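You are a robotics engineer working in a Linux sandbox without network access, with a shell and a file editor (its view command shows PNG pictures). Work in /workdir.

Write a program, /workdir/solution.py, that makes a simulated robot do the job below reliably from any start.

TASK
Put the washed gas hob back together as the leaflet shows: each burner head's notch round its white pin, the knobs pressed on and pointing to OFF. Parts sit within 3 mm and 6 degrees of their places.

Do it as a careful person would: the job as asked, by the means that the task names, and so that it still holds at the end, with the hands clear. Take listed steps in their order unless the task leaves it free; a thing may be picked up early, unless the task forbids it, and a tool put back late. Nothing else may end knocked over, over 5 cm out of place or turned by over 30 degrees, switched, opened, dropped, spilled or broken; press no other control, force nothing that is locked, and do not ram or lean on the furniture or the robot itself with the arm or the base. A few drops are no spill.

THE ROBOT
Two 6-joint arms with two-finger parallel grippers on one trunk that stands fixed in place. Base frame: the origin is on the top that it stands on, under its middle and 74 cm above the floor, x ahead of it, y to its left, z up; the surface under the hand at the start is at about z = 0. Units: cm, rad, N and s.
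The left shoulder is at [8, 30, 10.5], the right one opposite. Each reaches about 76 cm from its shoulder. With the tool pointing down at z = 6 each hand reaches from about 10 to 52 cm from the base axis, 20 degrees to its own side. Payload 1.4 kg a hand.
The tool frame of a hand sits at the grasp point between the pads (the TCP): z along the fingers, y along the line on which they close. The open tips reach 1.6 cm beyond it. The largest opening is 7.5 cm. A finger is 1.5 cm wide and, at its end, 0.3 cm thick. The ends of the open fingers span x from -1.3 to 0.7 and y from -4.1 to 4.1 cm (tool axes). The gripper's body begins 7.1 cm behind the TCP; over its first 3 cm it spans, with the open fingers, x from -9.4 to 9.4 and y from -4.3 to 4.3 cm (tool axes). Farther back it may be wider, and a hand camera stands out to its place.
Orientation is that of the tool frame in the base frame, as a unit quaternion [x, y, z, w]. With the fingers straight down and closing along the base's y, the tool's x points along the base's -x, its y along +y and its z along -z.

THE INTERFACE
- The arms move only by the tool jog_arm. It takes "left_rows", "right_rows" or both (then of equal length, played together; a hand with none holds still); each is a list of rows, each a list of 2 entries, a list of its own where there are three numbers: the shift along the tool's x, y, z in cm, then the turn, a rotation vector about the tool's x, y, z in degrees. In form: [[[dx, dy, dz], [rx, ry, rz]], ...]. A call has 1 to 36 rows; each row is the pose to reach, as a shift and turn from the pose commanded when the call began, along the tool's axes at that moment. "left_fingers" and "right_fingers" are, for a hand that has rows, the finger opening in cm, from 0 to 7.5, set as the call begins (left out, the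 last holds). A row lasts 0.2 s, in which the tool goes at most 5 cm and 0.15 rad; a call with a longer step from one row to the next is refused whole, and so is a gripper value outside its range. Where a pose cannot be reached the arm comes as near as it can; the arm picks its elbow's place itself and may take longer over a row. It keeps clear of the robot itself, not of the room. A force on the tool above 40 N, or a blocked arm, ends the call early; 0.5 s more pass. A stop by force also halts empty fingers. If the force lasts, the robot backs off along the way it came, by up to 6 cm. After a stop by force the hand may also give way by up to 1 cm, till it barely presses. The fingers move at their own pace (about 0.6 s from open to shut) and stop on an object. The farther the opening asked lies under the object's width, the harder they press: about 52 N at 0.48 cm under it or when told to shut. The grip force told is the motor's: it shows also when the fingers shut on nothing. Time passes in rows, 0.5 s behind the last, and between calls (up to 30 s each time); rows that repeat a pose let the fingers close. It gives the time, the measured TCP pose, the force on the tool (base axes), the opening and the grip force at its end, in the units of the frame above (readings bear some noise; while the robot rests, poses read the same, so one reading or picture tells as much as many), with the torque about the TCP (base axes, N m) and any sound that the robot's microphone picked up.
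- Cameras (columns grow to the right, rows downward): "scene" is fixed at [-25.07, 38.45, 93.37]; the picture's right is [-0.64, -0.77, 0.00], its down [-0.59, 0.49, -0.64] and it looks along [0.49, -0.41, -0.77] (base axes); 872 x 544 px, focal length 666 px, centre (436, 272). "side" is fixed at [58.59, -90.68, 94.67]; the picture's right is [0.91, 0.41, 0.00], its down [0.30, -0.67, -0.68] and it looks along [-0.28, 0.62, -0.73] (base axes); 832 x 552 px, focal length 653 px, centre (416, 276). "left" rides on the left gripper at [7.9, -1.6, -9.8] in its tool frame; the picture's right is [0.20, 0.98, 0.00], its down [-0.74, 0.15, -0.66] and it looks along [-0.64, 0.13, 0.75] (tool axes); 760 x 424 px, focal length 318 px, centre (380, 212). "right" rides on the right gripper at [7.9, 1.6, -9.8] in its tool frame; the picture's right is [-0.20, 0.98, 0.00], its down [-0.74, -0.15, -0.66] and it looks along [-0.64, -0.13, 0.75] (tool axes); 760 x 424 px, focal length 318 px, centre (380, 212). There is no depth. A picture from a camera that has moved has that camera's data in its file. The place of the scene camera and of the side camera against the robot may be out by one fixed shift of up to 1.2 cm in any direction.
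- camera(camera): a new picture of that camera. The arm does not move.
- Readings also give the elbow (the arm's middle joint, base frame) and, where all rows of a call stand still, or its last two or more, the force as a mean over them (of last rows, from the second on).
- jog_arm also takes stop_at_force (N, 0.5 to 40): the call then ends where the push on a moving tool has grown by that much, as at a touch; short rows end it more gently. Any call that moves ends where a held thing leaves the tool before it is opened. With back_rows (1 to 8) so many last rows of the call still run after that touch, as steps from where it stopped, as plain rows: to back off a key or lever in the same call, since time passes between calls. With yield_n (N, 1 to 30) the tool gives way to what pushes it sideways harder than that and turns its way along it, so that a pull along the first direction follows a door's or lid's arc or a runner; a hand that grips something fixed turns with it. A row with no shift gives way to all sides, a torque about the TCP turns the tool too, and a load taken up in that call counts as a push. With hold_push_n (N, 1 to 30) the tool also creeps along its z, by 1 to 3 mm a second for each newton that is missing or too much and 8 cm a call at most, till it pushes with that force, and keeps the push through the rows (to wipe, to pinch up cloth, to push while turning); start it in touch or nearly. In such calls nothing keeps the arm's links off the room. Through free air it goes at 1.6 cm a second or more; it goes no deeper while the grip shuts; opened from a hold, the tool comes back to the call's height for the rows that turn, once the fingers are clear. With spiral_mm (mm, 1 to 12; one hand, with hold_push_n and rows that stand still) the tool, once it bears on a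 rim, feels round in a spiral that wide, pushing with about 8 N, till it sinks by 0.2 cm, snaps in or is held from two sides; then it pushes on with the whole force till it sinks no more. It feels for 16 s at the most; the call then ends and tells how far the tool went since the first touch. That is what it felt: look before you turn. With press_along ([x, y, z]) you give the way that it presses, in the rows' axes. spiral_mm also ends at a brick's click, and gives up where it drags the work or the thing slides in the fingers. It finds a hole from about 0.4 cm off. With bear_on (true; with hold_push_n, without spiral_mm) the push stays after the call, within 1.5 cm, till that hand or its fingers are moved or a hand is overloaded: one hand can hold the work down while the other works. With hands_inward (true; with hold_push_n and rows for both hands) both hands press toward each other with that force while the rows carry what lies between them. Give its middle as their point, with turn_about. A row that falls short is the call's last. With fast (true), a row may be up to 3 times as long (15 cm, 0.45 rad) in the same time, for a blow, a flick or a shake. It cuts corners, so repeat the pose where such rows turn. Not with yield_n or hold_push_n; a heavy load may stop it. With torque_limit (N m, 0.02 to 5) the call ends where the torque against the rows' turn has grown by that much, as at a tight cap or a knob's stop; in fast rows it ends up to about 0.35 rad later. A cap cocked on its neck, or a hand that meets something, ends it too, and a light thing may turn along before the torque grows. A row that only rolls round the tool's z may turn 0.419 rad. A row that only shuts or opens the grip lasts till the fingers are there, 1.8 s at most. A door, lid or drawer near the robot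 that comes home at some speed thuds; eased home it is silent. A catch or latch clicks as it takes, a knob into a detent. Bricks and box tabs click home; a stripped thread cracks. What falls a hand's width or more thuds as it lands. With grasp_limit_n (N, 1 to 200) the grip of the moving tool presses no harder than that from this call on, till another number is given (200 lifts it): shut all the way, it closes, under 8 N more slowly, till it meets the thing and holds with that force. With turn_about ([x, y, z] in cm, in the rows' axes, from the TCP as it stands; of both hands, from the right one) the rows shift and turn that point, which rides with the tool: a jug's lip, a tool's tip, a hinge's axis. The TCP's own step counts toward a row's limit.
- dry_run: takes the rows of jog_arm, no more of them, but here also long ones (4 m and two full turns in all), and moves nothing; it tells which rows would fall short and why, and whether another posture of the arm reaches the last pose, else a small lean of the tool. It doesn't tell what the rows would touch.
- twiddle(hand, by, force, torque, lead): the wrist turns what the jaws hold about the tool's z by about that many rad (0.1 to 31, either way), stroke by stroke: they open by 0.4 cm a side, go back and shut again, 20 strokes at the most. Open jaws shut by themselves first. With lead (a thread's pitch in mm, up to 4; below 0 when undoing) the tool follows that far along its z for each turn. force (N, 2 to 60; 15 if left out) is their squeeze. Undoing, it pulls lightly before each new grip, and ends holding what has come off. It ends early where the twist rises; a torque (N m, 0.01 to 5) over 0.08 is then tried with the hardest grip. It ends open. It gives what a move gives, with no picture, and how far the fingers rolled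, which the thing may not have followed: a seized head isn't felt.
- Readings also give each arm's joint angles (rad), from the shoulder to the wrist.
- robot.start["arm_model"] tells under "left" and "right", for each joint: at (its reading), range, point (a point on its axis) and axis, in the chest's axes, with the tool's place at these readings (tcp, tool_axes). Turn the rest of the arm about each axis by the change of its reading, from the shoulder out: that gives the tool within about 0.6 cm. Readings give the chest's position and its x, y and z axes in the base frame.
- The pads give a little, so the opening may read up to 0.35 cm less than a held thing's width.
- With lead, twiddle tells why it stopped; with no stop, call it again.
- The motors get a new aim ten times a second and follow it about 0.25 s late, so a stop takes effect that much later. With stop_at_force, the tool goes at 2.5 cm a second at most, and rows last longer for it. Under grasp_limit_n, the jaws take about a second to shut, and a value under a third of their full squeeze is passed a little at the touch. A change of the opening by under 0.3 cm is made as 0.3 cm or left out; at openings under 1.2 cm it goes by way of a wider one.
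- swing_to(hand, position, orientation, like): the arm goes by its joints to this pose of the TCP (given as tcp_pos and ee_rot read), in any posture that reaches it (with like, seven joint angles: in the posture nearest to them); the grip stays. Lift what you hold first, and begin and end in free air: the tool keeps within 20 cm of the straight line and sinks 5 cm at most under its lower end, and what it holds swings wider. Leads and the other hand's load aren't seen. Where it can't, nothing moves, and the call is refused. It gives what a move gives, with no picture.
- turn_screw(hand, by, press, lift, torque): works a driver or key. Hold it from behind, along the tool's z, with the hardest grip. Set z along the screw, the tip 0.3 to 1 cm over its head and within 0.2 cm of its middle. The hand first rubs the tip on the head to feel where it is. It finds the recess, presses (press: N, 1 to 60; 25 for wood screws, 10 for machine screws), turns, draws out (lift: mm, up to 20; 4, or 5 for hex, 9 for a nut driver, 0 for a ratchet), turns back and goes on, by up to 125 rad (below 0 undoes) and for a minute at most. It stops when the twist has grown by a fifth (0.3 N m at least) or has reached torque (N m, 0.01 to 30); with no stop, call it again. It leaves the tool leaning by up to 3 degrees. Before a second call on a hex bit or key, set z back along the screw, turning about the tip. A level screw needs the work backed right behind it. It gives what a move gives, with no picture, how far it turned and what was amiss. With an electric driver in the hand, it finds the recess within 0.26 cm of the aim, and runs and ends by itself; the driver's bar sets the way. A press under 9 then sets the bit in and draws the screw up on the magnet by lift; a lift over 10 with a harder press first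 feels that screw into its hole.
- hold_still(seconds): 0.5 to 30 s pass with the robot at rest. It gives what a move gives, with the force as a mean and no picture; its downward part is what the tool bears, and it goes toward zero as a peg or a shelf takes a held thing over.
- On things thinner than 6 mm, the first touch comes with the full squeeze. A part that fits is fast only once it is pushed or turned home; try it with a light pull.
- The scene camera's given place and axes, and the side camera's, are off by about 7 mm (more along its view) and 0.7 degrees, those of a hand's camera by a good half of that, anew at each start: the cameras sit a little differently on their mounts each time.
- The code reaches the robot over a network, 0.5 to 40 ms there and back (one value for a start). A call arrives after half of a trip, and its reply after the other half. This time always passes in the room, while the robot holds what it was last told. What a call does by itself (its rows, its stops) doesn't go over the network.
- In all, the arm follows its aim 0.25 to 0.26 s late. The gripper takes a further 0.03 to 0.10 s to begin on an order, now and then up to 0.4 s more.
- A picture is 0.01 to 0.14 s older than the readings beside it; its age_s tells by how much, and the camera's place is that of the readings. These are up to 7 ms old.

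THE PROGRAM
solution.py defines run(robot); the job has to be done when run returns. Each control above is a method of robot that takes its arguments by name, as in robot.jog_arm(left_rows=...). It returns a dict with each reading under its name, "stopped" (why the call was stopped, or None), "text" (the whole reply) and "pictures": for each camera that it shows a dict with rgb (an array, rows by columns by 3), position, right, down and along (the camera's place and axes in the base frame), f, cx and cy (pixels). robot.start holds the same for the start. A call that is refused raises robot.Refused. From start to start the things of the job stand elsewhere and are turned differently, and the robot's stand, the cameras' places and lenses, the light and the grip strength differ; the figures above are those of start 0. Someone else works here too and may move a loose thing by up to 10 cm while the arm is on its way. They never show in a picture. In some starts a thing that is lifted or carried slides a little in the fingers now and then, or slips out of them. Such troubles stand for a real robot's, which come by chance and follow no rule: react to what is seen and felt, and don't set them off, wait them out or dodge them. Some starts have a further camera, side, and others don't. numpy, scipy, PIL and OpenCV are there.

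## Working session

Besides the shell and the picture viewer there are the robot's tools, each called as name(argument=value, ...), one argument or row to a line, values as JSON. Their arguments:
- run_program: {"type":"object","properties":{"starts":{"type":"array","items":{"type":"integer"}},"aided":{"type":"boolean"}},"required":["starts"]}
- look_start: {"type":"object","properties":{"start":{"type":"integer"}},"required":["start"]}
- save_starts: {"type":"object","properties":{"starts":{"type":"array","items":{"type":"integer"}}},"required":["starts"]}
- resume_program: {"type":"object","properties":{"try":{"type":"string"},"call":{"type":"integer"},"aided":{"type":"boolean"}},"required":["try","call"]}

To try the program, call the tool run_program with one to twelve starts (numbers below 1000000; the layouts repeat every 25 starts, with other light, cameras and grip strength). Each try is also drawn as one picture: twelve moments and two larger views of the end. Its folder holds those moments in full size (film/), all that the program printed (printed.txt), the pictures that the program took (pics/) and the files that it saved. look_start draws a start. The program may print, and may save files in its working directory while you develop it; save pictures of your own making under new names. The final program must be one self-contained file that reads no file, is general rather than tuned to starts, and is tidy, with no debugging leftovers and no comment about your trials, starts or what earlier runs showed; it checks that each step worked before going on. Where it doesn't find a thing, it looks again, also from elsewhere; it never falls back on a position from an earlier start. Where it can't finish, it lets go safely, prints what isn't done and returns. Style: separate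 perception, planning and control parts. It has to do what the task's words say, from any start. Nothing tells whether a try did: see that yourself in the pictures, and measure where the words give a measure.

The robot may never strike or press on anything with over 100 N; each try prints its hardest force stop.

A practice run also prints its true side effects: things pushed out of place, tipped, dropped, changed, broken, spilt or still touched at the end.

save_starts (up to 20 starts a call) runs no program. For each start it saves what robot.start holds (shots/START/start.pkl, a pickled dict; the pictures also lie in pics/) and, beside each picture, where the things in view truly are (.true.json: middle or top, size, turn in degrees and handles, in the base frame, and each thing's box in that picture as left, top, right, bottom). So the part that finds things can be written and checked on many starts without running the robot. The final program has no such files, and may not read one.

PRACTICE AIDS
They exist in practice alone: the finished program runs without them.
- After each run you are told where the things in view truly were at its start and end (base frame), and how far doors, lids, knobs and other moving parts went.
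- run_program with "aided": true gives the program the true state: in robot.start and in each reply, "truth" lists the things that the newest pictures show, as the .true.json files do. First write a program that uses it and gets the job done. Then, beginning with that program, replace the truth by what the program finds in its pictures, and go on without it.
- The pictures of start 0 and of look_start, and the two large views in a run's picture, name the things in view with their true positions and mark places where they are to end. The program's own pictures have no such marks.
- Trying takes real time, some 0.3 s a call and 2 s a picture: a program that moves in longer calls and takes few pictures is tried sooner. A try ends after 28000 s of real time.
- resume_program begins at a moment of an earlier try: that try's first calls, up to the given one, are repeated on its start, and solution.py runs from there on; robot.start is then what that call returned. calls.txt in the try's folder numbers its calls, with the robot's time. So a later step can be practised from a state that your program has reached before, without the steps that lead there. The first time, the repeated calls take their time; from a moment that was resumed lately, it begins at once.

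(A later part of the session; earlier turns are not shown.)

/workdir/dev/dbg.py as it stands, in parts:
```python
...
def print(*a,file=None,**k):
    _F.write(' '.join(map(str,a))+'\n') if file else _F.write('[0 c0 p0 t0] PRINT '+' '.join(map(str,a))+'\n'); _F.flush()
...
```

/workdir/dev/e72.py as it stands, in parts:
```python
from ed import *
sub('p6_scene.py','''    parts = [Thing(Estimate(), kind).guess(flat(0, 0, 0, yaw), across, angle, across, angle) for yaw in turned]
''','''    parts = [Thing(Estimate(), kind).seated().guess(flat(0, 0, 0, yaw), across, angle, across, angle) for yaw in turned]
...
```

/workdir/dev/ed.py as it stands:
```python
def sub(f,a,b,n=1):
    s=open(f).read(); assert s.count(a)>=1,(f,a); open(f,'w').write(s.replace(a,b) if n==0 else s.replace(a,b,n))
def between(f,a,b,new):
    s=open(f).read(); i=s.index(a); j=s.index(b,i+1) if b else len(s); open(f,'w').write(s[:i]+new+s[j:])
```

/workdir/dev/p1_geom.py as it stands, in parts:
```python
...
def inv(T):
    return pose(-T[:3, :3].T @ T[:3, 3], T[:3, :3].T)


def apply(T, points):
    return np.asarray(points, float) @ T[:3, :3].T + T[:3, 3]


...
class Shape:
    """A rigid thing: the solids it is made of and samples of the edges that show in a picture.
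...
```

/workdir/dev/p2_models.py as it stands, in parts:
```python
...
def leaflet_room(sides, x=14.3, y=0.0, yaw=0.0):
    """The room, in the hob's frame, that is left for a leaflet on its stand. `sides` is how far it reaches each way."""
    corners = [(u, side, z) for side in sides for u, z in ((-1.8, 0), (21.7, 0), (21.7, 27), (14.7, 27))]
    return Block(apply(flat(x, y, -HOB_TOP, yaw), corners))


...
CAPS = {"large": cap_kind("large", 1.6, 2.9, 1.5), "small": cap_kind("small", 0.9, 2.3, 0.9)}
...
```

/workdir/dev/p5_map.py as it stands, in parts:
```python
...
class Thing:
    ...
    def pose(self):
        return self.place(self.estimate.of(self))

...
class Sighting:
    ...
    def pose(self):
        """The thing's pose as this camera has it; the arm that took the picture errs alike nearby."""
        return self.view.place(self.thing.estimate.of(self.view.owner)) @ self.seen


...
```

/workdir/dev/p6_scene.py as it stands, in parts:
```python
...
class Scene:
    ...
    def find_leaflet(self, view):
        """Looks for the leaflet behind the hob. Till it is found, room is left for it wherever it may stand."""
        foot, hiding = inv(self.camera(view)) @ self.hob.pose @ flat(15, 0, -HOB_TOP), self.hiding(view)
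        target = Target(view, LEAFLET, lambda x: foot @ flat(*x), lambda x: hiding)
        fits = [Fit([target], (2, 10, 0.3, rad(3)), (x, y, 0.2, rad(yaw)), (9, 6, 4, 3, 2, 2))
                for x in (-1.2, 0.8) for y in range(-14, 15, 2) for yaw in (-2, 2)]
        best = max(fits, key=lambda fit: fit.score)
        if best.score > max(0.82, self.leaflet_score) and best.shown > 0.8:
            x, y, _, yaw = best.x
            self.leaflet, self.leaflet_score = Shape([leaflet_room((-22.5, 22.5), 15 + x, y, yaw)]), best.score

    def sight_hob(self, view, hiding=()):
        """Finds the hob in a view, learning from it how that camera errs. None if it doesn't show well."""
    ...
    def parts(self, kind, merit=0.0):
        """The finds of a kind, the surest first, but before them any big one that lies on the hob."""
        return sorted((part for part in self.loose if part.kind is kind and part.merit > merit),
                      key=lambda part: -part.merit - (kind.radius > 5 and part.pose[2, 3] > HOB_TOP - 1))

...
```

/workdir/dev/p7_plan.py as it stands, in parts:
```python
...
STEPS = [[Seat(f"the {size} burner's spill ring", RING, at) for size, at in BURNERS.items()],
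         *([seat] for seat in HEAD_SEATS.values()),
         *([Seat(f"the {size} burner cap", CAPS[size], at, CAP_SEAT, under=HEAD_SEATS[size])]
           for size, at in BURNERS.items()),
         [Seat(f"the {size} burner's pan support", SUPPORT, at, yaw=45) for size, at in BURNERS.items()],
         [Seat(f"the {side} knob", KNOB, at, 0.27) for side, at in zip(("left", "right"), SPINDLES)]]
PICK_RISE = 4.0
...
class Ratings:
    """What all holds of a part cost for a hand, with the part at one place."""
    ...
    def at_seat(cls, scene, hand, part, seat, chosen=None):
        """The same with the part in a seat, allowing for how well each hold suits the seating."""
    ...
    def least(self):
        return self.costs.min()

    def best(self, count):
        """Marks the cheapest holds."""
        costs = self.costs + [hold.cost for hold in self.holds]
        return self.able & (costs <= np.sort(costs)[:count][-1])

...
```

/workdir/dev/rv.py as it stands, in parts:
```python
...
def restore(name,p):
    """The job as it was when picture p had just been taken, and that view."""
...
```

```bash
cd /workdir/dev; cat > e73.py <<'E'
from ed import *
sub('p6_scene.py','''        """Looks for the leaflet behind the hob. Till it is found, room is left for it wherever it may stand."""''',
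 '''        """Looks for the leaflet behind the hob. The less sure its place is, the more room is left for it."""''',1)
sub('p6_scene.py','''        if best.score > max(0.82, self.leaflet_score) and best.shown > 0.8:
            x, y, _, yaw = best.x
            self.leaflet, self.leaflet_score = Shape([leaflet_room((-22.5, 22.5), 15 + x, y, yaw)]), best.score
''','''        score = best.score * best.shown ** 0.25
        if score > max(0.64, self.leaflet_score):
            (x, y, _, yaw), doubt = best.x, 25 * max(0, 0.8 - score)
            self.leaflet = Shape([leaflet_room((-22.5 - doubt, 22.5 + doubt), 15 + x - doubt / 2, y, yaw)])
            self.leaflet_score = score
''',1)
E
./py e73.py; sed -n 141,154p p6_scene.py; cat > s87.py <<'E'
from rv import *
for ps in ((6,),(7,),(76,),(77,)):
    j,v=restore('036_start184',77); sc=j.scene
    for p in ps:
        jj,vv=restore('036_start184',p); jj.scene.sight_hob(vv); jj.scene.leaflet_score=0; jj.scene.find_leaflet(vv)
    sc.leaflet=jj.scene.leaflet
    part=sc.parts(CAPS['small'])[0]; seats=STEPS[4]
    print(ps,jj.scene.leaflet_score,sc.leaflet.solids[0].corners[[0,4],:2].ravel(), 'cap in hob frame',apply(inv(sc.hob.pose),part.pose[:3,3]))
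    for h in j.hands:
        a=Ratings(sc,h,part,part.pose,PICK_RISE); b=Ratings.at_seat(sc,h,part,seats[0])
        print('  ',h.side,'here',a.able.sum(),a.least(),'seat',b.able.sum(),b.least(),'both',(a.able&b.able).sum())
E
./py s87.py; sed -n 260,525p p9_job.py
```

```text
    def find_leaflet(self, view):
        """Looks for the leaflet behind the hob. The less sure its place is, the more room is left for it."""
        foot, hiding = inv(self.camera(view)) @ self.hob.pose @ flat(15, 0, -HOB_TOP), self.hiding(view)
        target = Target(view, LEAFLET, lambda x: foot @ flat(*x), lambda x: hiding)
        fits = [Fit([target], (2, 10, 0.3, rad(3)), (x, y, 0.2, rad(yaw)), (9, 6, 4, 3, 2, 2))
                for x in (-1.2, 0.8) for y in range(-14, 15, 2) for yaw in (-2, 2)]
        best = max(fits, key=lambda fit: fit.score)
        score = best.score * best.shown ** 0.25
        if score > max(0.64, self.leaflet_score):
            (x, y, _, yaw), doubt = best.x, 25 * max(0, 0.8 - score)
            self.leaflet = Shape([leaflet_room((-22.5 - doubt, 22.5 + doubt), 15 + x - doubt / 2, y, yaw)])
            self.leaflet_score = score

    def sight_hob(self, view, hiding=()):
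(6,) 0.797177882552052 [ 10.78 -25.89  12.88  19.2 ] cap in hob frame [16.69 33.72 -5.04]
   left here 30 0.07536545700328771 seat 2 4.676777873275986 both 2
   right here 4 1.006908367429751 seat 30 0.5108438370438759 both 4
(7,) 0.8388081071924541 [  9.23 -24.57  12.04  20.34] cap in hob frame [16.69 33.72 -5.04]
   left here 30 0.07536545700328771 seat 2 4.676777873275986 both 2
   right here 4 1.006908367429751 seat 30 0.5108438370438759 both 4
(76,) 0.7613339970242795 [ 10.42 -26.8   12.6   20.08] cap in hob frame [16.69 33.72 -5.04]
   left here 30 0.07536545700328771 seat 2 4.676777873275986 both 2
   right here 4 1.006908367429751 seat 30 0.5108438370438759 both 4
(77,) 0.8428005065701081 [ 10.92 -24.52  13.3   20.41] cap in hob frame [16.69 33.72 -5.04]
   left here 30 0.07536545700328771 seat 2 4.676777873275986 both 2
   right here 4 1.006908367429751 seat 30 0.5108438370438759 both 4
    def sight_hob(self, view):
        sighting = self.scene.sight_hob(view)
        if sighting is None:
            raise Mishap("the hob doesn't show well")
        return sighting

    def gauge(self, hand, place):
        """Looks at the hob and the load. Gives the tool's pose that has the load at `place`, and how far off it is."""
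        view = self.look(hand.side)
        hob = self.sight_hob(view)
        self.check_load(hand, view)
        return hob.pose @ place @ inv(hand.held), twist(inv(hob.seen @ place) @ inv(hand.mount) @ hand.held)

    def bring(self, hand, frames, rise):
        """Carries the held part to above that one of these poses which suits the hand best, and returns it."""
        tools = frames @ inv(hand.held)
        above = raised(tools, rise)
        planner = Planner(self.scene.arm(hand), obstacles(self.scene, hand), hand.opening + 1)
        costs = planner.rate(tools, -0.2) + planner.rate(above, -0.2)
        for i in np.argsort(costs)[:9]:
            if np.isfinite(costs[i]) and self.reach(hand, planner.arm.solve(above[i])[0]):
                return frames[i]
        raise Mishap(f"the {hand.load.name} can't be put there as it is held")

    def line_up(self, hand, place, level, within):
        """Brings the held part to `level` over its place on the hob. Returns the tool's pose that will seat it."""
        for count in range(5):
            goal, off = self.gauge(hand, place)
            if norm(off[:2]) < within + 0.03 * count and off[2] < level + 0.4 and norm(off[3:]) < rad(2):
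                break
            hand.glide(self.scene.arm(hand), shifted(goal, max(off[2], level) * UP), shifted(goal, level * UP))
        return goal

    def insert(self, hand, seat):
        """Works the held part into its seat and sees that it went in. If not, it tries from another side."""
        scene, tried = self.scene, np.zeros(8)
        place = inv(scene.hob.pose) @ self.bring(hand, scene.hob.pose @ seat.pose @ symmetries(seat.kind), seat.high)
        for attempt in range(4):
            straight = not seat.cant and attempt < 2
            goal = self.line_up(hand, place, seat.low, 0.1 if straight else 0.17)
            ways = goal @ hand.held @ np.array([seat.way_in(a) for a in rad(range(0, 360, 45))]) @ inv(hand.held)
            costs = Planner(scene.arm(hand), obstacles(scene, hand), hand.opening).rate(ways[:, 1], -0.5) + tried
            tried += np.roll([2, 1, 0, 0, 0, 0, 0, 1], costs.argmin())
            way = ways[costs.argmin()]
            if straight or np.isinf(costs.min()):
                way = [shifted(goal, seat.low * UP), way[-1]]
            hand.bear_down(scene.arm(hand), way, (goal @ hand.held)[2, 3] + seat.rim)
            off = self.gauge(hand, place)[1]
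            if off[2] < seat.entered and seat.kind is SUPPORT:
                off = self.centre(hand, place, off)
            if off[2] < seat.entered and seat.fits(from_twist(off * (1, 1, 0, 0, 0, 1)), 0.04):
                return place
            self.rise(hand, seat.low - off[2])
        raise Mishap(f"{seat.name} doesn't go in")

    def centre(self, hand, place, off):
        """Shifts a part that has play in its seat to the middle of it, allowing for how it slides as it is set down."""
        allowance = -0.4 * off[:3] * (1, 1, 0)
        for count in range(4):
            if norm(off[:2]) < 0.1 + 0.02 * count:
                break
            goal = self.line_up(hand, place @ pose(allowance), 0.45, 0.08)
            hand.bear_down(self.scene.arm(hand), [shifted(goal, -0.1 * UP)], (goal @ hand.held)[2, 3])
            off = self.gauge(hand, place)[1]
            allowance = np.clip(allowance - 0.6 * off[:3] * (1, 1, 0), -0.2, 0.2)
        return off

    def press_home(self, hand, seat, place):
        """Presses a knob on, harder each time, till it snaps home and stays there under a light pull."""
        for force in (19, 25, 31):
            if "snap" in hand.press(force) or force > 30:
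                if "pop" not in hand.press(-4) and self.gauge(hand, place)[1][2] < 0.2:
                    return
        raise Mishap(f"{seat.name} doesn't go home")

    def release(self, hand):
        """Lets go of a part that rests on something, and rises clear of it."""
        kind, hand.load, hand.bias = hand.load, None, np.zeros(6)
        hand.shake(hand.q[None])
        hand.grip(hand.hold.opening)
        self.rise(hand, PICK_RISE)
        return kind

    def put_down(self, hand, frames):
        """Sets the held part on the table, at one of these poses."""
        spot = self.bring(hand, frames, PICK_RISE)
        self.check_load(hand, self.look(hand.side))
        hand.bear_down(self.scene.arm(hand), [shifted(spot, -0.2 * UP) @ inv(hand.held)], spot[2, 3])
        self.scene.add(self.release(hand), spot)

    def set_upright(self, part):
        """Takes up a toppled part, turns it as far upright as the hand can, and lets it go just over the table."""
        self.glance()
        grasp = min((plan_righting(self.scene, part, hand, self.failed) for hand in self.hands),
                    key=lambda each: each.cost)
        if np.isinf(grasp.cost):
            part.defer()
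            raise Mishap(f"there is no way to set the {part.kind.name} upright")
        hand, tool = grasp.hand, grasp.goal @ grasp.hold.tool
        self.pick(grasp, part)
        self.bring(hand, (tool @ hand.held)[None], PICK_RISE)
        hand.glide(self.scene.arm(hand), tool)
        hand.grip(grasp.hold.opening)
        self.lose(self.release(hand), grasp.goal[:3, 3])
        self.comb(self.look(hand.side))

    def inspect(self, hand, seat, place):
        """Where on the hob the part lies that is to be at `place`; None if this look doesn't tell."""
        scene, view = self.scene, self.look(hand.side)
        hob = scene.sight_hob(view, [(seat.kind.shape, inv(scene.camera(view)) @ scene.hob.pose @ place)])
        if hob is None:
            return None
        sighting = measure_seated(view, seat.kind, hob.seen @ place, scene.hiding(view))
        return inv(hob.seen) @ sighting.seen if sighting else None

    def confirm(self, hand, seat, place):
        """Sees whether the part that was let go sits right. If it doesn't, it counts as loose again."""
        scene, found = self.scene, self.inspect(hand, seat, place)

        def loosen():
            return scene.add(seat.kind, scene.hob.pose @ (place if found is None else found), astray=True)

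        if found is None or not seat.fits(inv(place) @ found):
            part = loosen()
            posture = next((posture for each, posture in close_looks(scene, part, hand) if each is hand), None)
            arrived = posture is not None and self.reach(hand, posture, 7.5)
            scene.remove(part)
            found = self.inspect(hand, seat, place) if arrived else found
        if found is None or not seat.fits(inv(place) @ found, 0.015 * self.refits[seat]):
            self.refits[seat] += 1
            loosen()
            raise Mishap(f"{seat.name} doesn't sit right")
        scene.placed.append((seat.kind.shape, place @ seat.settled(inv(place) @ found)))
        self.open_seats.remove(seat)
        self.failed.clear()
        self.lost = self.lost if self.lost in self.missing() else None

    def true_up(self, seat):
        """True if a head under its cap is seen to point the right way. If it doesn't, both are turned back together."""
        scene = self.scene
        yaw = scene.sight_turn(self.look(self.busy.side), seat.kind, seat.pose)
        if yaw is not None and abs(yaw) < rad(3.2):
            return True
        grasp = plan_twist(scene, seat, self.busy, self.failed)
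        if np.isinf(grasp.cost):
            raise Mishap(f"{seat.name} is out of reach")
        self.hover(grasp)
        if yaw is not None:
            hand = grasp.hand
            at = self.grab(grasp, seat.name, 0, lambda: self.sight_hob(self.look(hand.side)).pose @ seat.pose)
            arm = scene.arm(hand)
            try:
                hand.glide(arm, at @ flat(0, 0, 0, -yaw) @ inv(at) @ arm.tool(hand.q))
            finally:
                self.release(hand)
        return False

    def serve(self, step):
        """True if the seats of a step are all filled. If they aren't, one part is brought a stage nearer to one."""
        seats = [seat for seat in step if seat in self.open_seats]
        if seats:
            self.fetch(self.locate(seats[0].kind), seats)
        return not seats

    def fetch(self, part, seats):
        """Seats a part, or else sets it upright or takes it to where it can be held better."""
        if part.toppled:
            return self.set_upright(part)
        if seats[0].under and seats[0].fits(like(0, inv(self.scene.hob.pose @ seats[0].pose) @ part.pose, np.eye(4))):
            self.scene.remove(part)
            return self.confirm(self.busy, seats[0], seats[0].pose)
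        grasp, seat = plan_direct(self.scene, part, seats, self.busy, self.failed)
        if grasp.cost > 7:
            self.glance()
            for relay, cost in plan_relays(self.scene, part, seats, self.failed):
                if cost + 3 < grasp.cost:
                    self.pick(relay, part)
                    return self.put_down(relay.hand, relay.goal @ symmetries(part.kind))
        if np.isinf(grasp.cost):
            part.defer()
            raise Mishap(f"there is no way to bring the {part.kind.name} to its place")
        self.pick(grasp, part)
        place = self.insert(grasp.hand, seat)
        if seat.kind is KNOB:
            self.press_home(grasp.hand, seat, place)
        self.release(grasp.hand)
        self.confirm(grasp.hand, seat, place)

    # ---- When things go wrong

    def recover(self, hand):
        """Lifts the hand clear. What it still holds is laid on the table, and what it has dropped is looked for."""
        scene, tool = self.scene, self.scene.arm(hand).tool(hand.q)
        dropped, hand.bias = hand.load and not hand.is_holding(), np.zeros(6)
        if dropped:
            self.lose(hand.load, (tool @ hand.held)[:3, 3])
            hand.load = None
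        if planner_for(scene, hand).clearances(hand.q[None])[0] < 3:
            self.rise(hand, 6 if hand.load else PICK_RISE)
        if dropped:
            hand.grip(7.5)
            self.comb(self.look(hand.side))
        if hand.load:
            self.glance()
            spots = itertools.islice(free_spots(scene, hand.load, [hand], tool[:3, 3]), 10)
            frames = [flat(*spot[:2], 0, rad(yaw)) for spot in spots for yaw in range(0, 360, 20)]
            self.put_down(hand, np.array(frames + [self.taken_from]))

    def let_go(self, hand):
        """Takes the held part back, if there is a way, then lowers it onto whatever is under it and lets it go."""
        with contextlib.suppress(Mishap):
            self.reach(hand, self.lifted_to)
        planner = planner_for(self.scene, hand)
        tools = np.array([shifted(planner.arm.tool(hand.q), -depth * UP) for depth in np.arange(0, 40, 0.3)])
        goal = tools[np.argmin(planner.clearances(planner.arm.solve(tools)[0])[0] > 0.3)]
        with contextlib.suppress(Mishap):
            hand.follow(hand.line(planner.arm, [goal], 1.5), 0.3)
        at = (planner.arm.tool(hand.q) @ hand.held)[:3, 3]
        self.lose(self.release(hand), at)

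    def persist(self, attempts, action, subject):
        """Repeats an action till it says that it is through; False if it never does. Mishaps make it try other ways."""
        for _ in range(attempts):
            try:
                if action(subject):
                    return True
            except self.SETBACKS as mishap:
                print(f"Trying again: {mishap}.")
                self.free_hand()
        return False

    def work(self):
        """Goes through the leaflet's steps in their order."""
        self.prepare()
        for step in STEPS:
            if not self.persist(self.ATTEMPTS, self.serve, step):
                raise Mishap(f"a {step[0].kind.name} can't be put in its place")
            if step[0].under and not self.persist(7, self.true_up, step[0].under):
                print(f"Not done: {step[0].under.name} isn't seen to point the right way.")

    def free_hand(self):
        """Leaves the hand in use empty and clear of things."""
        for remedy in (self.recover, self.recover, self.let_go, self.let_go) if self.busy else ():
            with contextlib.suppress(*self.SETBACKS):
                if remedy == self.recover or self.busy.load:
                    remedy(self.busy)
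                return

    def finish(self):
        """Draws both arms back, and says what isn't done."""
        self.free_hand()
        for hand in self.hands if self.scene.hob else ():
            with contextlib.suppress(*self.SETBACKS):
                self.park(hand)
        for seat in self.open_seats:
            print(f"Not done: {seat.name} isn't in its place.")


def run(robot):
    """Does the job. Whatever goes wrong, it ends with the hands empty and drawn back."""
    job = Job(robot)
    try:
        job.work()
    except Exception as trouble:
        print(f"Giving up: {trouble}.")
    job.finish()
```

```bash
cd /workdir/dev; ./py lint.py | tail; mkdir -p bak/v14; cp p*_*.py bak/v14/; ls bak; python3 build.py dbg.py; wc -l ../solution.py; cat build.py
```

```text
unused name _work0 2825
2830 lines; over 120: 19 over 125: 16 max 212
no docstring: ['ring_shape', 'support_shape', 'knob_shape', 'cap_shape', 'Rec', 'hook', '_take', 'overview', '__getattr__', 'g', 'g']
p1_geom.py
p2_models.py
p3_fit.py
p4_kin.py
p5_map.py
p6_scene.py
p7_before_detour.py
p7_plan.py
p8_control.py
v1
v10
v11
v12
v13
v14
v2
v3
v4
v5
v6
v7
v8
v9
2831 lines
2831 ../solution.py
import glob,sys
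src=''.join(open(f).read().rstrip('\n')+'\n\n\n' for f in sorted(glob.glob('/workdir/dev/p[0-9]*_*.py')))
src=src.rstrip('\n')+'\n'
for extra in sys.argv[1:]: src+='\n\n'+open('/workdir/dev/'+extra).read()
open('/workdir/solution.py','w').write(src); compile(src,'solution.py','exec'); print(len(src.splitlines()),'lines')
```

run_program(
  starts=[184,191,209,175,206,198],
  aided=true,
)

```text
start 184: the program ran to its end; ended at 936 s after 481 calls; force stops 0; side effects: none; picture: runs/037_start184/film.png
truly, at the start (base frame, cm): spill ring middle [16.6, 9.8, 0.9], turned 163.0 degrees; large burner head middle [6.5, -14.7, 1.3], turned -36.0 degrees; large burner cap middle [24.1, -30.4, 0.8], turned -48.0 degrees; pan support middle [-13.1, 13.6, 3.1], turned -164.0 degrees; spill ring middle [53.4, -27.3, 0.9], turned 60.0 degrees; small burner head middle [54.2, -53.6, 1.3], turned -34.0 degrees; small burner cap middle [22.8, 26.7, 0.8], turned 121.0 degrees; pan support middle [69.7, -35.6, 3.1], turned 42.0 degrees; hob knob middle [10.8, -7.6, 1.5], turned -44.0 degrees; hob knob middle [33.2, -31.7, 1.5], turned 138.0 degrees; hob leaflet middle [54.1, 5.0, 13.3], turned -47.0 degrees; bearing ring middle [70.4, -58.3, 0.5], turned -45.0 degrees
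truly, at the end (base frame, cm): spill ring middle [44.1, -13.0, 5.9], turned 121.0 degrees; large burner head middle [30.7, 0.3, 7.5], turned -46.0 degrees; large burner cap middle [30.6, 0.3, 8.9], turned 48.0 degrees; pan support middle [44.3, -13.2, 8.1], turned 135.0 degrees; spill ring middle [30.8, 0.2, 5.9], turned 120.0 degrees; small burner head middle [44.3, -13.1, 7.5], turned -45.0 degrees; small burner cap middle [44.3, -13.1, 8.9], turned 56.0 degrees; pan support middle [30.7, 0.2, 8.1], turned 135.0 degrees; hob knob middle [33.0, -19.3, 6.7], turned -45.0 degrees; hob knob middle [24.5, -10.8, 6.7], turned -45.0 degrees; new spray plate middle [-14.8, 42.4, 0.8], turned -45.0 degrees; spray head leaflet middle [-13.5, 65.0, 13.3], turned -45.0 degrees; limescaled spray plate middle [-22.6, 34.6, 0.8], turned -45.0 degrees

start 191: the program ran to its end; ended at 1129 s after 604 calls; force stops 0; side effects: none; picture: runs/037_start191/film.png
truly, at the start (base frame, cm): spill ring middle [17.3, 9.5, 0.9], turned -90.0 degrees; large burner head middle [17.6, 37.9, 1.3], turned 168.0 degrees; large burner cap middle [27.7, -28.4, 0.8], turned -38.0 degrees; pan support middle [-8.5, 21.0, 3.1], turned 148.0 degrees; spill ring middle [51.4, -28.9, 0.9], turned 28.0 degrees; small burner head middle [61.5, -47.0, 1.3], turned 101.0 degrees; small burner cap middle [2.1, -9.6, 0.8], turned 115.0 degrees; pan support middle [78.3, -30.7, 3.1], turned -15.0 degrees; hob knob middle [14.2, -15.5, 1.5], turned -95.0 degrees; hob knob middle [35.0, -35.3, 1.5], turned -122.0 degrees; hob leaflet middle [54.1, 8.4, 13.3], turned -47.0 degrees; bearing ring middle [70.4, -58.3, 0.5], turned -45.0 degrees
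truly, at the end (base frame, cm): spill ring middle [44.1, -13.1, 5.9], turned -123.0 degrees; large burner head middle [30.8, 0.3, 7.5], turned -46.0 degrees; large burner cap middle [30.8, 0.2, 8.9], turned 178.0 degrees; pan support middle [30.7, 0.3, 8.1], turned 135.0 degrees; spill ring middle [30.7, 0.2, 5.9], turned 95.0 degrees; small burner head middle [44.2, -13.1, 7.5], turned -46.0 degrees; small burner cap middle [44.2, -13.2, 8.9], turned 28.0 degrees; pan support middle [44.2, -13.2, 8.1], turned -45.0 degrees; hob knob middle [33.0, -19.3, 6.7], turned -45.0 degrees; hob knob middle [24.5, -10.8, 6.7], turned -45.0 degrees; new spray plate middle [-14.8, 42.4, 0.8], turned -45.0 degrees; limescaled spray plate middle [-22.6, 34.6, 0.8], turned -45.0 degrees; spray head leaflet middle [-13.5, 65.0, 13.3], turned -45.0 degrees

start 209: the program ran to its end; ended at 787 s after 415 calls; force stops 0; side effects: none; picture: runs/037_start209/film.png
truly, at the start (base frame, cm): spill ring middle [16.6, 9.8, 0.9], turned 163.0 degrees; large burner head middle [6.5, -14.7, 1.3], turned -36.0 degrees; large burner cap middle [24.1, -30.4, 0.8], turned -48.0 degrees; pan support middle [-13.1, 13.6, 3.1], turned -164.0 degrees; spill ring middle [53.4, -27.3, 0.9], turned 60.0 degrees; small burner head middle [54.2, -53.6, 1.3], turned -34.0 degrees; small burner cap middle [22.8, 26.7, 0.8], turned 121.0 degrees; pan support middle [69.7, -35.6, 3.1], turned 42.0 degrees; hob knob middle [10.8, -7.6, 1.5], turned -44.0 degrees; hob knob middle [33.2, -31.7, 1.5], turned 138.0 degrees; hob leaflet middle [54.1, 5.0, 13.3], turned -47.0 degrees; bearing ring middle [70.4, -58.3, 0.5], turned -45.0 degrees
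truly, at the end (base frame, cm): spill ring middle [30.7, 0.3, 5.9], turned 142.0 degrees; large burner head middle [30.7, 0.3, 7.5], turned -44.0 degrees; large burner cap middle [30.7, 0.2, 8.9], turned 37.0 degrees; pan support middle [30.6, 0.2, 8.1], turned -134.0 degrees; spill ring middle [44.1, -13.1, 5.9], turned 79.0 degrees; small burner head middle [44.3, -13.0, 7.5], turned -44.0 degrees; small burner cap middle [44.3, -13.0, 8.9], turned 56.0 degrees; pan support middle [44.2, -13.1, 8.1], turned 45.0 degrees; hob knob middle [33.0, -19.3, 6.7], turned -45.0 degrees; hob knob middle [24.5, -10.8, 6.7], turned -45.0 degrees; new spray plate middle [-14.8, 42.4, 0.8], turned -45.0 degrees; spray head leaflet middle [-13.5, 65.0, 13.3], turned -45.0 degrees; limescaled spray plate middle [-22.6, 34.6, 0.8], turned -45.0 degrees

start 175: the program ran to its end; ended at 795 s after 404 calls; force stops 0; side effects: none; picture: runs/037_start175/film.png
truly, at the start (base frame, cm): spill ring middle [34.0, 8.6, 0.9], turned -135.0 degrees; large burner head middle [21.4, -14.4, 1.3], turned 97.0 degrees; large burner cap middle [20.4, -22.9, 0.8], turned 177.0 degrees; pan support middle [56.7, 24.8, 3.1], turned 157.0 degrees; spill ring middle [37.2, -48.7, 0.9], turned -81.0 degrees; small burner head middle [18.8, -31.1, 1.3], turned -55.0 degrees; small burner cap middle [19.1, 19.8, 0.8], turned -8.0 degrees; pan support middle [15.1, -63.2, 3.1], turned 94.0 degrees; hob knob middle [48.7, 4.4, 1.5], turned 179.0 degrees; hob knob middle [14.9, -38.9, 1.5], turned 134.0 degrees; new spray plate middle [39.5, 50.5, 0.8], turned -90.0 degrees; hob leaflet middle [63.8, -23.9, 13.3], turned -92.0 degrees; limescaled spray plate middle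 [28.5, 50.5, 0.8], turned -90.0 degrees; clamping knob middle [18.5, 51.5, 0.9], turned -90.0 degrees; spray head leaflet middle [56.4, 65.5, 13.3], turned -90.0 degrees
truly, at the end (base frame, cm): spill ring middle [42.0, -11.6, 5.9], turned -171.0 degrees; large burner head middle [41.9, -11.5, 7.5], turned -89.0 degrees; large burner cap middle [41.9, -11.6, 8.9], turned -144.0 degrees; pan support middle [42.1, -11.7, 8.1], turned 90.0 degrees; spill ring middle [41.9, -30.6, 5.9], turned -64.0 degrees; small burner head middle [42.1, -30.6, 7.5], turned -91.0 degrees; small burner cap middle [42.1, -30.6, 8.9], turned -88.0 degrees; pan support middle [42.0, -30.5, 8.1], turned 91.0 degrees; hob knob middle [29.7, -15.0, 6.7], turned -89.0 degrees; hob knob middle [29.7, -27.0, 6.7], turned -90.0 degrees; clamping knob middle [18.5, 51.5, 0.9], turned -90.0 degrees; limescaled spray plate middle [28.5, 50.5, 0.8], turned -90.0 degrees; new spray plate middle [39.5, 50.5, 0.8], turned -90.0 degrees

start 206: the program ran to its end; ended at 727 s after 372 calls; force stops 0; side effects: none; picture: runs/037_start206/film.png
truly, at the start (base frame, cm): spill ring middle [35.0, 4.7, 0.9], turned 164.0 degrees; large burner head middle [21.6, -19.9, 1.3], turned 85.0 degrees; large burner cap middle [20.9, -61.1, 0.8], turned -86.0 degrees; pan support middle [30.4, 26.4, 3.1], turned 56.0 degrees; spill ring middle [38.1, -47.2, 0.9], turned 179.0 degrees; small burner head middle [21.2, -47.2, 1.3], turned -53.0 degrees; small burner cap middle [18.9, 9.2, 0.8], turned 116.0 degrees; pan support middle [45.2, -65.4, 3.1], turned 18.0 degrees; hob knob middle [11.1, -10.1, 1.5], turned 5.0 degrees; hob knob middle [13.6, -54.9, 1.5], turned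 -155.0 degrees; new spray plate middle [39.5, 50.5, 0.8], turned -90.0 degrees; limescaled spray plate middle [28.5, 50.5, 0.8], turned -90.0 degrees; bearing ring middle [28.5, -81.0, 0.5], turned -90.0 degrees; bearing ring middle [28.5, -88.5, 0.5], turned -90.0 degrees; thumb nut middle [36.5, -85.0, 0.9], turned -90.0 degrees; spray head leaflet middle [56.4, 65.5, 13.3], turned -90.0 degrees
truly, at the end (base frame, cm): spill ring middle [42.0, -11.4, 5.9], turned 139.0 degrees; large burner head middle [41.9, -11.5, 7.5], turned -90.0 degrees; large burner cap middle [42.0, -11.5, 8.9], turned 17.0 degrees; pan support middle [42.0, -11.4, 8.1], turned 0.0 degrees; spill ring middle [41.9, -30.4, 5.9], turned -163.0 degrees; small burner head middle [42.0, -30.4, 7.5], turned -89.0 degrees; small burner cap middle [42.1, -30.5, 8.9], turned 46.0 degrees; pan support middle [41.9, -30.4, 8.1], turned 0.0 degrees; hob knob middle [29.7, -27.0, 6.7], turned -90.0 degrees; hob knob middle [29.7, -15.0, 6.7], turned -90.0 degrees; clamping knob middle [18.5, 51.5, 0.9], turned -90.0 degrees; limescaled spray plate middle [28.5, 50.5, 0.8], turned -90.0 degrees; new spray plate middle [39.5, 50.5, 0.8], turned -90.0 degrees

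start 198: the program ran to its end; ended at 646 s after 373 calls; force stops 0; side effects: none; picture: runs/037_start198/film.png
truly, at the start (base frame, cm): spill ring middle [38.5, -0.5, 0.9], turned 12.0 degrees; large burner head middle [10.3, -7.7, 1.3], turned 84.0 degrees; large burner cap middle [1.4, -45.9, 0.8], turned -167.0 degrees; pan support middle [29.9, 19.7, 3.1], turned 117.0 degrees; spill ring middle [34.7, -54.8, 0.9], turned -121.0 degrees; small burner cap middle [12.2, -16.0, 0.8], turned 72.0 degrees; pan support middle [31.8, -73.6, 3.1], turned 94.0 degrees; hob knob middle [23.6, -1.4, 1.5], turned 67.0 degrees; hob knob middle [9.3, -55.2, 1.5], turned -55.0 degrees; hob leaflet middle [58.7, -25.6, 13.3], turned -87.0 degrees; new spray plate middle [34.5, 45.5, 0.8], turned -90.0 degrees; limescaled spray plate middle [23.5, 45.5, 0.8], turned -90.0 degrees; spray head leaflet middle [51.4, 60.5, 13.3], turned -90.0 degrees; clamping knob middle [13.5, 46.5, 0.9], turned -90.0 degrees
truly, at the end (base frame, cm): spill ring middle [37.0, -16.6, 5.9], turned -23.0 degrees; large burner head middle [36.9, -16.5, 7.5], turned -91.0 degrees; large burner cap middle [36.8, -16.5, 8.9], turned 3.0 degrees; pan support middle [37.1, -16.5, 8.1], turned 90.0 degrees; spill ring middle [37.0, -35.5, 5.9], turned -86.0 degrees; small burner head middle [37.1, -35.6, 7.5], turned -90.0 degrees; small burner cap middle [37.0, -35.5, 8.9], turned 32.0 degrees; pan support middle [37.1, -35.6, 8.1], turned 91.0 degrees; hob knob middle [24.7, -20.0, 6.7], turned -90.0 degrees; hob knob middle [24.7, -32.0, 6.7], turned -90.0 degrees; clamping knob middle [13.5, 46.5, 0.9], turned -90.0 degrees; limescaled spray plate middle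 [23.5, 45.5, 0.8], turned -90.0 degrees; new spray plate middle [34.5, 45.5, 0.8], turned -90.0 degrees; spray guard middle [13.5, 74.0, 1.3], turned -90.0 degrees; scrap tray middle [31.0, 74.0, 1.3], turned -90.0 degrees; spray head leaflet middle [51.4, 60.5, 13.3], turned -90.0 degrees
```

```bash
cd /workdir/dev; ./sm 037 | cut -c1-220 | head -70; for r in /workdir/runs/037*; do echo $r; grep -h leaflet $r/trace.txt | head -3; cat $r/printed.txt | head -12 | cut -c1-150; done
```

```text
start175 t 795 ok 10  r15.+ r20.+ r15.+ r5.+ r20.+ r25.+ r25..+ l35...+ r5.+ l30.+
start184 t 936 ok 10  r15.+ r20.+ r10.+ r30.+ r15.+ r35.+ l25..! r25..+ r40! r35.+ r15.+ r10.+
      [c334 p101 t629] MISHAP in confirm the large burner's pan support doesn't sit right
      [c383 p115 t735] MISHAP in pick the pan support has moved
start191 t 1129 ok 10  r20.+ r20! r20.+ l10.+ r40v. r20.+ r20!! r135 r10.+ r15.+ l15...+ r60v. r25! r30.! r25...+ r10.+ r10.+
      [c73 p23 t115] MISHAP in watch the spill ring isn't where it was
      [c230 p66 t393] MISHAP in play the right arm was stopped (stopped in row 7 (right hand): the held thing left the tool; the command
      [c236 p68 t402] MISHAP in watch the large burner cap isn't where it was
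      [c439 p127 t804] MISHAP in play the right arm was stopped (stopped in row 5 (right hand): the held thing left the tool; the comman
      [c480 p139 t869] MISHAP in confirm the small burner's pan support doesn't sit right
start198 t 646 ok 10  r10.+ r15.+ r15.+ r0.+ r10.+ r10.+! l35.+ r25.+ r0.+ r5.+
      [c232 p69 t376] MISHAP in watch the pan support isn't where it was
start206 t 727 ok 10  r10.+ r15.+ r10.+ r10.+ r20.+ r15.+ r30.+ l35...+ r5.+ r5.+
start209 t 787 ok 10  r15.+ r20.+ r10.+ r30.+ r15.+ r35.+ l25! l25..+ r40..+ r15.+ r10.+
      [c238 p69 t424] MISHAP in play the left arm was stopped (stopped in row 5 (left hand): the held thing left the tool; the commanded
/workdir/runs/037_start175
[33 c18 p6 t17] leaflet 0.90 [ 13.33 -25.19  14.39  19.8 ]
/workdir/runs/037_start184
[27 c18 p6 t16] leaflet 0.80 [ 10.81 -25.81  12.9   19.14]
[48 c19 p7 t16] leaflet 0.84 [  9.24 -24.57  12.05  20.34]
[361 c143 p43 t269] leaflet 0.84 [  9.24 -24.57  12.05  20.34]
/workdir/runs/037_start191
[31 c18 p6 t18] leaflet 0.71 [ 12.22 -25.4   13.98  23.85]
[51 c19 p7 t18] leaflet 0.90 [ 13.29 -23.06  14.76  21.92]
/workdir/runs/037_start198
[30 c18 p6 t17] leaflet 0.91 [ 14.87 -22.51  12.44  22.42]
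/workdir/runs/037_start206
[34 c18 p6 t18] leaflet 0.93 [ 14.95 -16.99  14.93  28.01]
/workdir/runs/037_start209
[36 c18 p6 t17] leaflet 0.78 [ 10.72 -26.34  12.75  19.82]
[52 c19 p7 t17] leaflet 0.78 [ 10.72 -26.34  12.75  19.82]
```

```bash
cd /workdir/dev; python3 build.py; ./py lint.py; cat p1_geom.py; sed -n 1,124p p2_models.py
```

```text
2745 lines
unused def run 2738
2746 lines; over 120: 0 over 125: 0 max 120
no docstring: ['ring_shape', 'support_shape', 'knob_shape', 'cap_shape', '_take', 'overview']
"""Puts a washed gas hob back together: spill rings, burner heads, caps, pan supports and knobs, in that order.

Perception  fits edge models of the hob and its parts to the pictures. One joint estimate holds where the things
            are and how the cameras and the arms err; every look improves it.
Planning    rates ways to hold a part, at its place on the table and at its seat, and finds free paths.
Control     drives an arm's soft joints: long moves, fine moves, bearing down and pressing.
The job     fetches each part, lines it up by the hand's camera, works it in, lets go and sees that it sits right.
            After a mishap it frees the hand, looks again and tries another way.
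"""
import contextlib
import copy
import functools
import itertools

import cv2
import numpy as np
from scipy.linalg import block_diag
from scipy.sparse.csgraph import dijkstra
from scipy.spatial import ConvexHull
from scipy.spatial.transform import Rotation

# ======================================================================================
# Geometry: poses are 4x4 matrices, lengths are in cm
# ======================================================================================

UP = np.array([0.0, 0.0, 1.0])
rad = np.radians


def pose(position=(0, 0, 0), rotation=None):
    T = np.eye(4)
    T[:3, 3] = position
    if rotation is not None:
        T[:3, :3] = rotation
    return T


def turn(vector):
    return cv2.Rodrigues(np.asarray(vector, float))[0]


def turn_vector(R):
    return Rotation.from_matrix(R[:3, :3]).as_rotvec()


def flat(x, y, z=0.0, yaw=0.0):
    """An upright pose."""
    return pose((x, y, z), turn((0, 0, yaw)))


def inv(T):
    return pose(-T[:3, :3].T @ T[:3, 3], T[:3, :3].T)


def apply(T, points):
    return np.asarray(points, float) @ T[:3, :3].T + T[:3, 3]


def shifted(T, shift):
    return pose(T[:3, 3] + shift, T[:3, :3])


def yaw_of(T):
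    return np.arctan2(T[1, 0] - T[0, 1], T[0, 0] + T[1, 1])


def tilt_of(T):
    return np.arccos(np.clip(T[2, 2], -1, 1))


def wrap(angle, period=2 * np.pi):
    return (angle + period / 2) % period - period / 2


def norm(v):
    return np.linalg.norm(v, axis=-1)


def unit(v):
    return v / (norm(v)[..., None] + 1e-12)


def twist(T):
    return np.r_[T[:3, 3], turn_vector(T)]


def from_twist(v):
    return pose(v[:3], turn(v[3:]))


class Tube:
    """An upright cylinder, hollow if it has an inner radius."""

    def __init__(self, radius, z0, z1, inner=0.0, at=(0.0, 0.0)):
        self.radius, self.z0, self.z1, self.inner, self.at = radius, z0, z1, inner, np.array(at, float)
        self.bounds = np.r_[self.at - radius, z0], np.r_[self.at + radius, z1]

    def entry(self, origin, rays, shrink):
        """Ray parameter at which each ray enters the solid (inf where it misses)."""
        o, d = origin[:2] - self.at, rays[:, :2]
        a, b = (d * d).sum(1) + 1e-12, d @ o

        def span(r):
            square = b * b - a * (o @ o - r * r)
            root = np.sqrt(np.maximum(square, 0))
            return (-b - root) / a, (-b + root) / a, square > 0

        dz = np.where(np.abs(rays[:, 2]) < 1e-9, 1e-9, rays[:, 2])
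        ta, tb = (self.z0 + shrink - origin[2]) / dz, (self.z1 - shrink - origin[2]) / dz
        near, far, hit = span(self.radius - shrink)
        near = np.maximum(np.maximum(near, np.minimum(ta, tb)), 0)
        far = np.minimum(far, np.maximum(ta, tb))
        if self.inner:
            near_in, far_in, hit_in = span(self.inner + shrink)
            near = np.where(hit_in & (near >= near_in) & (near < far_in), far_in, near)
        return np.where(hit & (near < far), near, np.inf)

    def distance(self, points):
        r, z = norm(points[..., :2] - self.at), points[..., 2]
        across = np.maximum(r - self.radius, self.inner - r) if self.inner else r - self.radius
        along = np.maximum(z - self.z1, self.z0 - z)
        return np.where((across > 0) & (along > 0), np.hypot(across, along), np.maximum(across, along))


class Rod:
    """Everything within a radius of a line segment."""

    def __init__(self, a, b, radius):
        self.a, self.span, self.radius = np.asarray(a, float), np.subtract(b, a), radius
        self.bounds = np.minimum(a, b) - radius, np.maximum(a, b) + radius

    def entry(self, origin, rays, shrink):
        """Where each ray passes closest to the rod's axis, if it goes through the rod."""
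        squares, offset = (rays * rays).sum(1), self.a - origin

        def across(v):
            return v - rays * ((rays @ v) / squares)[:, None]

        a, b = across(offset), across(self.span)
        s = np.clip(-(a * b).sum(1) / ((b * b).sum(1) + 1e-9), 0, 1)[:, None]
        t = ((offset + s * self.span) * rays).sum(1) / squares
        return np.where((norm(a + s * b) < self.radius - shrink) & (t > 0), t, np.inf)

    def distance(self, points):
        s = np.clip((points - self.a) @ self.span / (self.span @ self.span + 1e-9), 0, 1)
        return norm(points - self.a - s[..., None] * self.span) - self.radius


class Block:
    """The convex hull of some corners."""

    def __init__(self, corners):
        self.corners = np.asarray(corners, float)
        self.planes = np.unique(ConvexHull(self.corners).equations.round(5), axis=0)
        self.bounds = self.corners.min(0), self.corners.max(0)

    @classmethod
    def box(cls, xs, ys, zs, T=np.eye(4)):
        return cls(apply(T, [(x, y, z) for x in xs for y in ys for z in zs]))

    def entry(self, origin, rays, shrink):
        rate = rays @ self.planes[:, :3].T
        rate = np.where(np.abs(rate) < 1e-9, 1e-9, rate)
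        t = -(self.planes[:, :3] @ origin + self.planes[:, 3] + shrink) / rate
        near = np.maximum(np.where(rate < 0, t, -np.inf).max(1), 0)
        far = np.where(rate > 0, t, np.inf).min(1)
        return np.where(near < far, near, np.inf)

    def distance(self, points):
        return (points @ self.planes[:, :3].T + self.planes[:, 3]).max(-1)


class Shape:
    """A rigid thing: the solids it is made of and samples of the edges that show in a picture.

    Each sample has a point, a tangent, a direction towards its brighter side (or zero) and a tag.
    """

    def __init__(self, solids=(), dark=False):
        self.dark = dark
        self.solids, self.limbs, self.tags = list(solids), [], []
        self.samples = np.zeros((0, 10))

    def _tag(self, tag):
        if tag not in self.tags:
            self.tags.append(tag)
        return self.tags.index(tag)

    def numbers(self, tags):
        return [i for i, tag in enumerate(self.tags) if tag in tags]

    def _add(self, points, tangents, bright, tag):
        rows = np.c_[points, tangents, bright, np.full(len(points), self._tag(tag))]
        self.samples = np.r_[self.samples, rows]

    def circle(self, radius, z, count, at=(0, 0), bright=0, tag="outline", gap=0.0):
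        """bright: +1 if brighter outside, -1 if inside; gap: half the angle left out round +x."""
        a = gap + (np.arange(count) + 0.5) / count * 2 * (np.pi - gap)
        out = np.c_[np.cos(a), np.sin(a), 0 * a]
        self._add(radius * out + (*at, z), np.cross(UP, out), bright * out, tag)

    def line(self, a, b, count, bright=(0, 0, 0), tag="outline", T=np.eye(4)):
        a, b = apply(T, [a, b])
        s = (np.arange(count)[:, None] + 0.5) / count
        self._add(a + s * (b - a), np.tile(unit(b - a), (count, 1)), np.tile(T[:3, :3] @ bright, (count, 1)), tag)

    def limb(self, radius, z0, z1, count, at=(0, 0), bright=0, tag="outline"):
        """The two lines along which an upright cylinder turns away from the viewer."""
        self.limbs.append((radius, z0, z1, count, np.array(at, float), bright, self._tag(tag)))

    def spigot(self, radius, length):
        """A peg underneath. From above it is in the shade, so its edges count only from below or edge-on."""
        self.solids.append(Tube(radius, 0, length))
        self.circle(radius, 0, 20, tag="spigot")
        self.limb(radius, 0, length, 3, tag="spigot")

    def edges(self, eye):
        """The edge samples for a viewer at this place."""
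        rows = [self.samples]
        for radius, z0, z1, count, at, bright, tag in self.limbs:
            d = eye[:2] - at
            z = z0 + (np.arange(count) + 0.5) / count * (z1 - z0)
            for sign in (-1, 1):
                a = np.arctan2(d[1], d[0]) + sign * np.arccos(min(1.0, radius / (norm(d) + 1e-9)))
                out = np.array([np.cos(a), np.sin(a), 0])
                row = np.tile(np.r_[at + radius * out[:2], 0, UP, bright * out, tag], (count, 1))
                row[:, 2] = z
                rows.append(row)
        rows = np.concatenate(rows)
        return rows[(eye[2] < 0.25 * norm(eye)) | ~np.isin(rows[:, 9], self.numbers(["spigot"]))]

    def entry(self, T, origin, rays, shrink=0.03):
        origin, rays = apply(inv(T), origin), rays @ T[:3, :3]
        return np.min([solid.entry(origin, rays, shrink) for solid in self.solids], axis=0)

    def distance(self, T, points):
        """From each point to the shape; beyond a hand's width it is only a lower bound."""
        points = apply(inv(T), points)
        low, high = np.min([s.bounds[0] for s in self.solids], 0), np.max([s.bounds[1] for s in self.solids], 0)
        distance = np.maximum(low - points, points - high).max(-1)
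        near = distance < 9
        if near.any():
            distance[near] = np.min([solid.distance(points[near]) for solid in self.solids], axis=0)
        return distance


# ======================================================================================
# What the things look like
# ======================================================================================
# The hob's frame lies in the middle of its top, x towards the back (where OFF is), y to the left.
# A part's frame lies under its middle; x is a head's notch, a knob's mark or a support's prong.

HOB_TOP = 5.0
HOB_HALF = (12.35, 18.85)
BURNERS = {"large": (3.59, 9.5), "small": (3.59, -9.5)}
SPINDLES = [(-8.715, 6.0), (-8.715, -6.0)]
DOTS = [(x + dx, y + dy, r) for x, y in SPINDLES for dx, dy, r in ((0.21, 2.87, 0.42), (-2.135, 1.93, 0.236))]
TABLE_FRONT, TABLE_SIDE, WALL_AT = -39.0, 57.0, 35.6
FLANGE, FLANGE_TOP = 3.05, 0.44
CUP_TOP = 2.33
RING_TOP = 1.79
SPINDLE_TOP = 1.4
HEAD_BOTTOM, HEAD_TOP = 1.17, 2.57
CAP_BOTTOM, CAP_RIM, CAP_SEAT = 0.645, 1.31, 3.07
KNOB_BASE, KNOB_TOP = 1.28, 2.91
FINGER_TIP = 1.27
FINGER_LEVELS = [(FINGER_TIP, -0.52, 0.66, 0, 0.26), (-1.425, -2.62, 0.68, 0, 0.745), (-5.3, -6.49, 0.7, 0.36, 2.353)]


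def hob_shape():
    """The bare hob: its body, the burners' cups with their pins, the spindles and the dots of the dials."""
    shape, (hx, hy), z = Shape(), HOB_HALF, -0.16
    shape.solids.append(Block.box((-hx, hx), (-hy, hy), (-HOB_TOP, z)))
    for s in (1, -1):
        shape.line((s * hx, 0.5 - hy, z), (s * hx, hy - 0.5, z), 36, tag="rounded")
        shape.line((0.5 - hx, s * hy, z), (hx - 0.5, s * hy, z), 24, tag="rounded")
    for at, outer, inner, pin in ((BURNERS["large"], 1.944, 1.43, 2.48), (BURNERS["small"], 1.345, 0.827, 1.88)):
        pin = (at[0] - pin, at[1])
        shape.solids += [Tube(FLANGE, 0, FLANGE_TOP, at=at), Tube(outer, 0, CUP_TOP, inner, at),
                         Tube(0.246, 0, 2.9, at=pin)]
        shape.circle(FLANGE, 0, 36, at, tag="flange")
        shape.circle(FLANGE, FLANGE_TOP, 36, at, tag="flange")
        shape.circle(outer, CUP_TOP, 28, at, tag="cup")
        shape.circle(inner, CUP_TOP, 28, at, bright=1, tag="cup")
        shape.limb(outer, FLANGE_TOP, CUP_TOP, 5, at, tag="cup")
        shape.limb(0.246, FLANGE_TOP, 2.8, 6, pin, tag="pin")
    for at in SPINDLES:
        shape.solids.append(Tube(0.29, 0, SPINDLE_TOP - 0.12, at=at))
        shape.limb(0.29, 0.1, SPINDLE_TOP - 0.2, 7, at, 1, "spindle")
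        shape.circle(0.29, 0, 8, at, 1, "spindle")
    for x, y, radius in DOTS:
        shape.circle(radius, 0.01, 14, (x, y), 1, "dot")
    return shape


def ring_shape():
    shape = Shape(dark=True)
    shape.solids += [Tube(5.82, 0, RING_TOP, 5.56), Tube(5.92, 0, 0.05, 3.16), Tube(5.7, 0, 0.28, 3.16)]
    shape.circle(5.92, 0, 64)
    shape.circle(3.16, 0, 56)
    shape.circle(3.16, 0.28, 56)
    shape.circle(5.82, RING_TOP, 64, tag="rim")
    shape.circle(5.56, RING_TOP, 96, bright=1, tag="lip")
    shape.circle(5.465, 0.28, 48, bright=-1, tag="floor")
    shape.limb(5.874, 0.2, 1.6, 3)
    return shape


def support_shape():
    shape = Shape(dark=True)
    inner, outer, hoop, post, end, tip, half, under, top = 6.085, 6.9, 1.1, 6.185, 6.86, 2.02, 0.38, 4.985, 6.07
    shape.solids.append(Tube(outer, 0.03, hoop, inner))
    for radius in (inner, outer):
        for z in (0.03, hoop):
            shape.circle(radius, z, 56)
    for k in range(4):
        T = flat(0, 0, 0, k * np.pi / 2)
        shape.solids += [Block.box((tip, end), (-half, half), (under, top), T),
                         Block.box((post, end), (-half, half), (0.03, top), T)]
        for y in (-half, half):
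            for a, b, count in (((tip, top), (end, top), 7), ((tip, under), (post, under), 6),
                                ((tip, under), (tip, top), 1), ((end, hoop), (end, top), 6),
                                ((post, hoop), (post, under), 6)):
                shape.line((a[0], y, a[1]), (b[0], y, b[1]), count, tag="prong", T=T)
        for x, z in ((tip, under), (tip, top), (end, top)):
            shape.line((x, -half, z), (x, half, z), 1, tag="prong", T=T)
    return shape


def knob_shape():
    shape = Shape(dark=True)
    length, half, ridge, mark = 1.615, 0.565, 2.79, (0.174, 1.469, 0.164)
    shape.solids += [Tube(1.79, 0, 0.2), Tube(1.69, 0, KNOB_BASE),
                     Block.box((-length, length), (-half, half), (KNOB_BASE, ridge))]
    shape.circle(1.79, 0, 40)
    shape.circle(1.69, KNOB_BASE, 40)
    shape.limb(1.71, 0.1, KNOB_BASE, 4)
    for s in (1, -1):
        shape.line((0.2 - length, s * half, ridge), (length - 0.2, s * half, ridge), 10, tag="bar")
        shape.line((s * length, 0.15 - half, ridge), (s * length, half - 0.15, ridge), 3, tag="bar")
        for y in (0.445, -0.445):
            shape.line((s * 1.635, y, 1.9), (s * 1.635, y, ridge), 4, tag="bar")
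        shape.line((mark[0], s * mark[2], KNOB_TOP), (mark[1], s * mark[2], KNOB_TOP), 6, (0, -s, 0), "mark")
        shape.line((mark[s < 0], -mark[2], KNOB_TOP), (mark[s < 0], mark[2], KNOB_TOP), 2, (s, 0, 0), "mark")
    return shape


def cap_shape(radius, spigot, dark):
    shape = Shape(dark=dark)
    shape.solids.append(Tube(radius, CAP_BOTTOM, CAP_RIM))
    shape.spigot(spigot, CAP_BOTTOM)
    shape.circle(radius, CAP_BOTTOM, 56, tag="skirt")
    shape.circle(radius, CAP_RIM, 56, tag="rim")
    shape.limb(radius, CAP_BOTTOM, CAP_RIM, 2)
    return shape


def head_shape(radius, recess, spigot, notch, first_slot):
    """`notch` is half the angle that the notch spans, `first_slot` the angle from it to the nearest flame slot."""
    shape, floor = Shape(), 1.66
    shape.slots = np.linspace(first_slot, 2 * np.pi - first_slot, 19)
    shape.solids += [Tube(radius, HEAD_BOTTOM, HEAD_TOP, recess), Tube(radius, HEAD_BOTTOM, floor)]
    shape.spigot(spigot, HEAD_BOTTOM)
    shape.circle(radius, HEAD_BOTTOM, 40, gap=notch)
    shape.limb(radius, HEAD_BOTTOM, HEAD_TOP, 4)
    shape.circle(recess, HEAD_TOP, 28, tag="recess")
    shape.circle(0.487, 1.8, 14, bright=1, tag="dot")
    for a in (shape.slots[1:] + shape.slots[:-1]) / 2:
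        shape.line((radius, -0.15, HEAD_TOP), (radius, 0.15, HEAD_TOP), 2, T=flat(0, 0, 0, a))
    for s in (1, -1):
```

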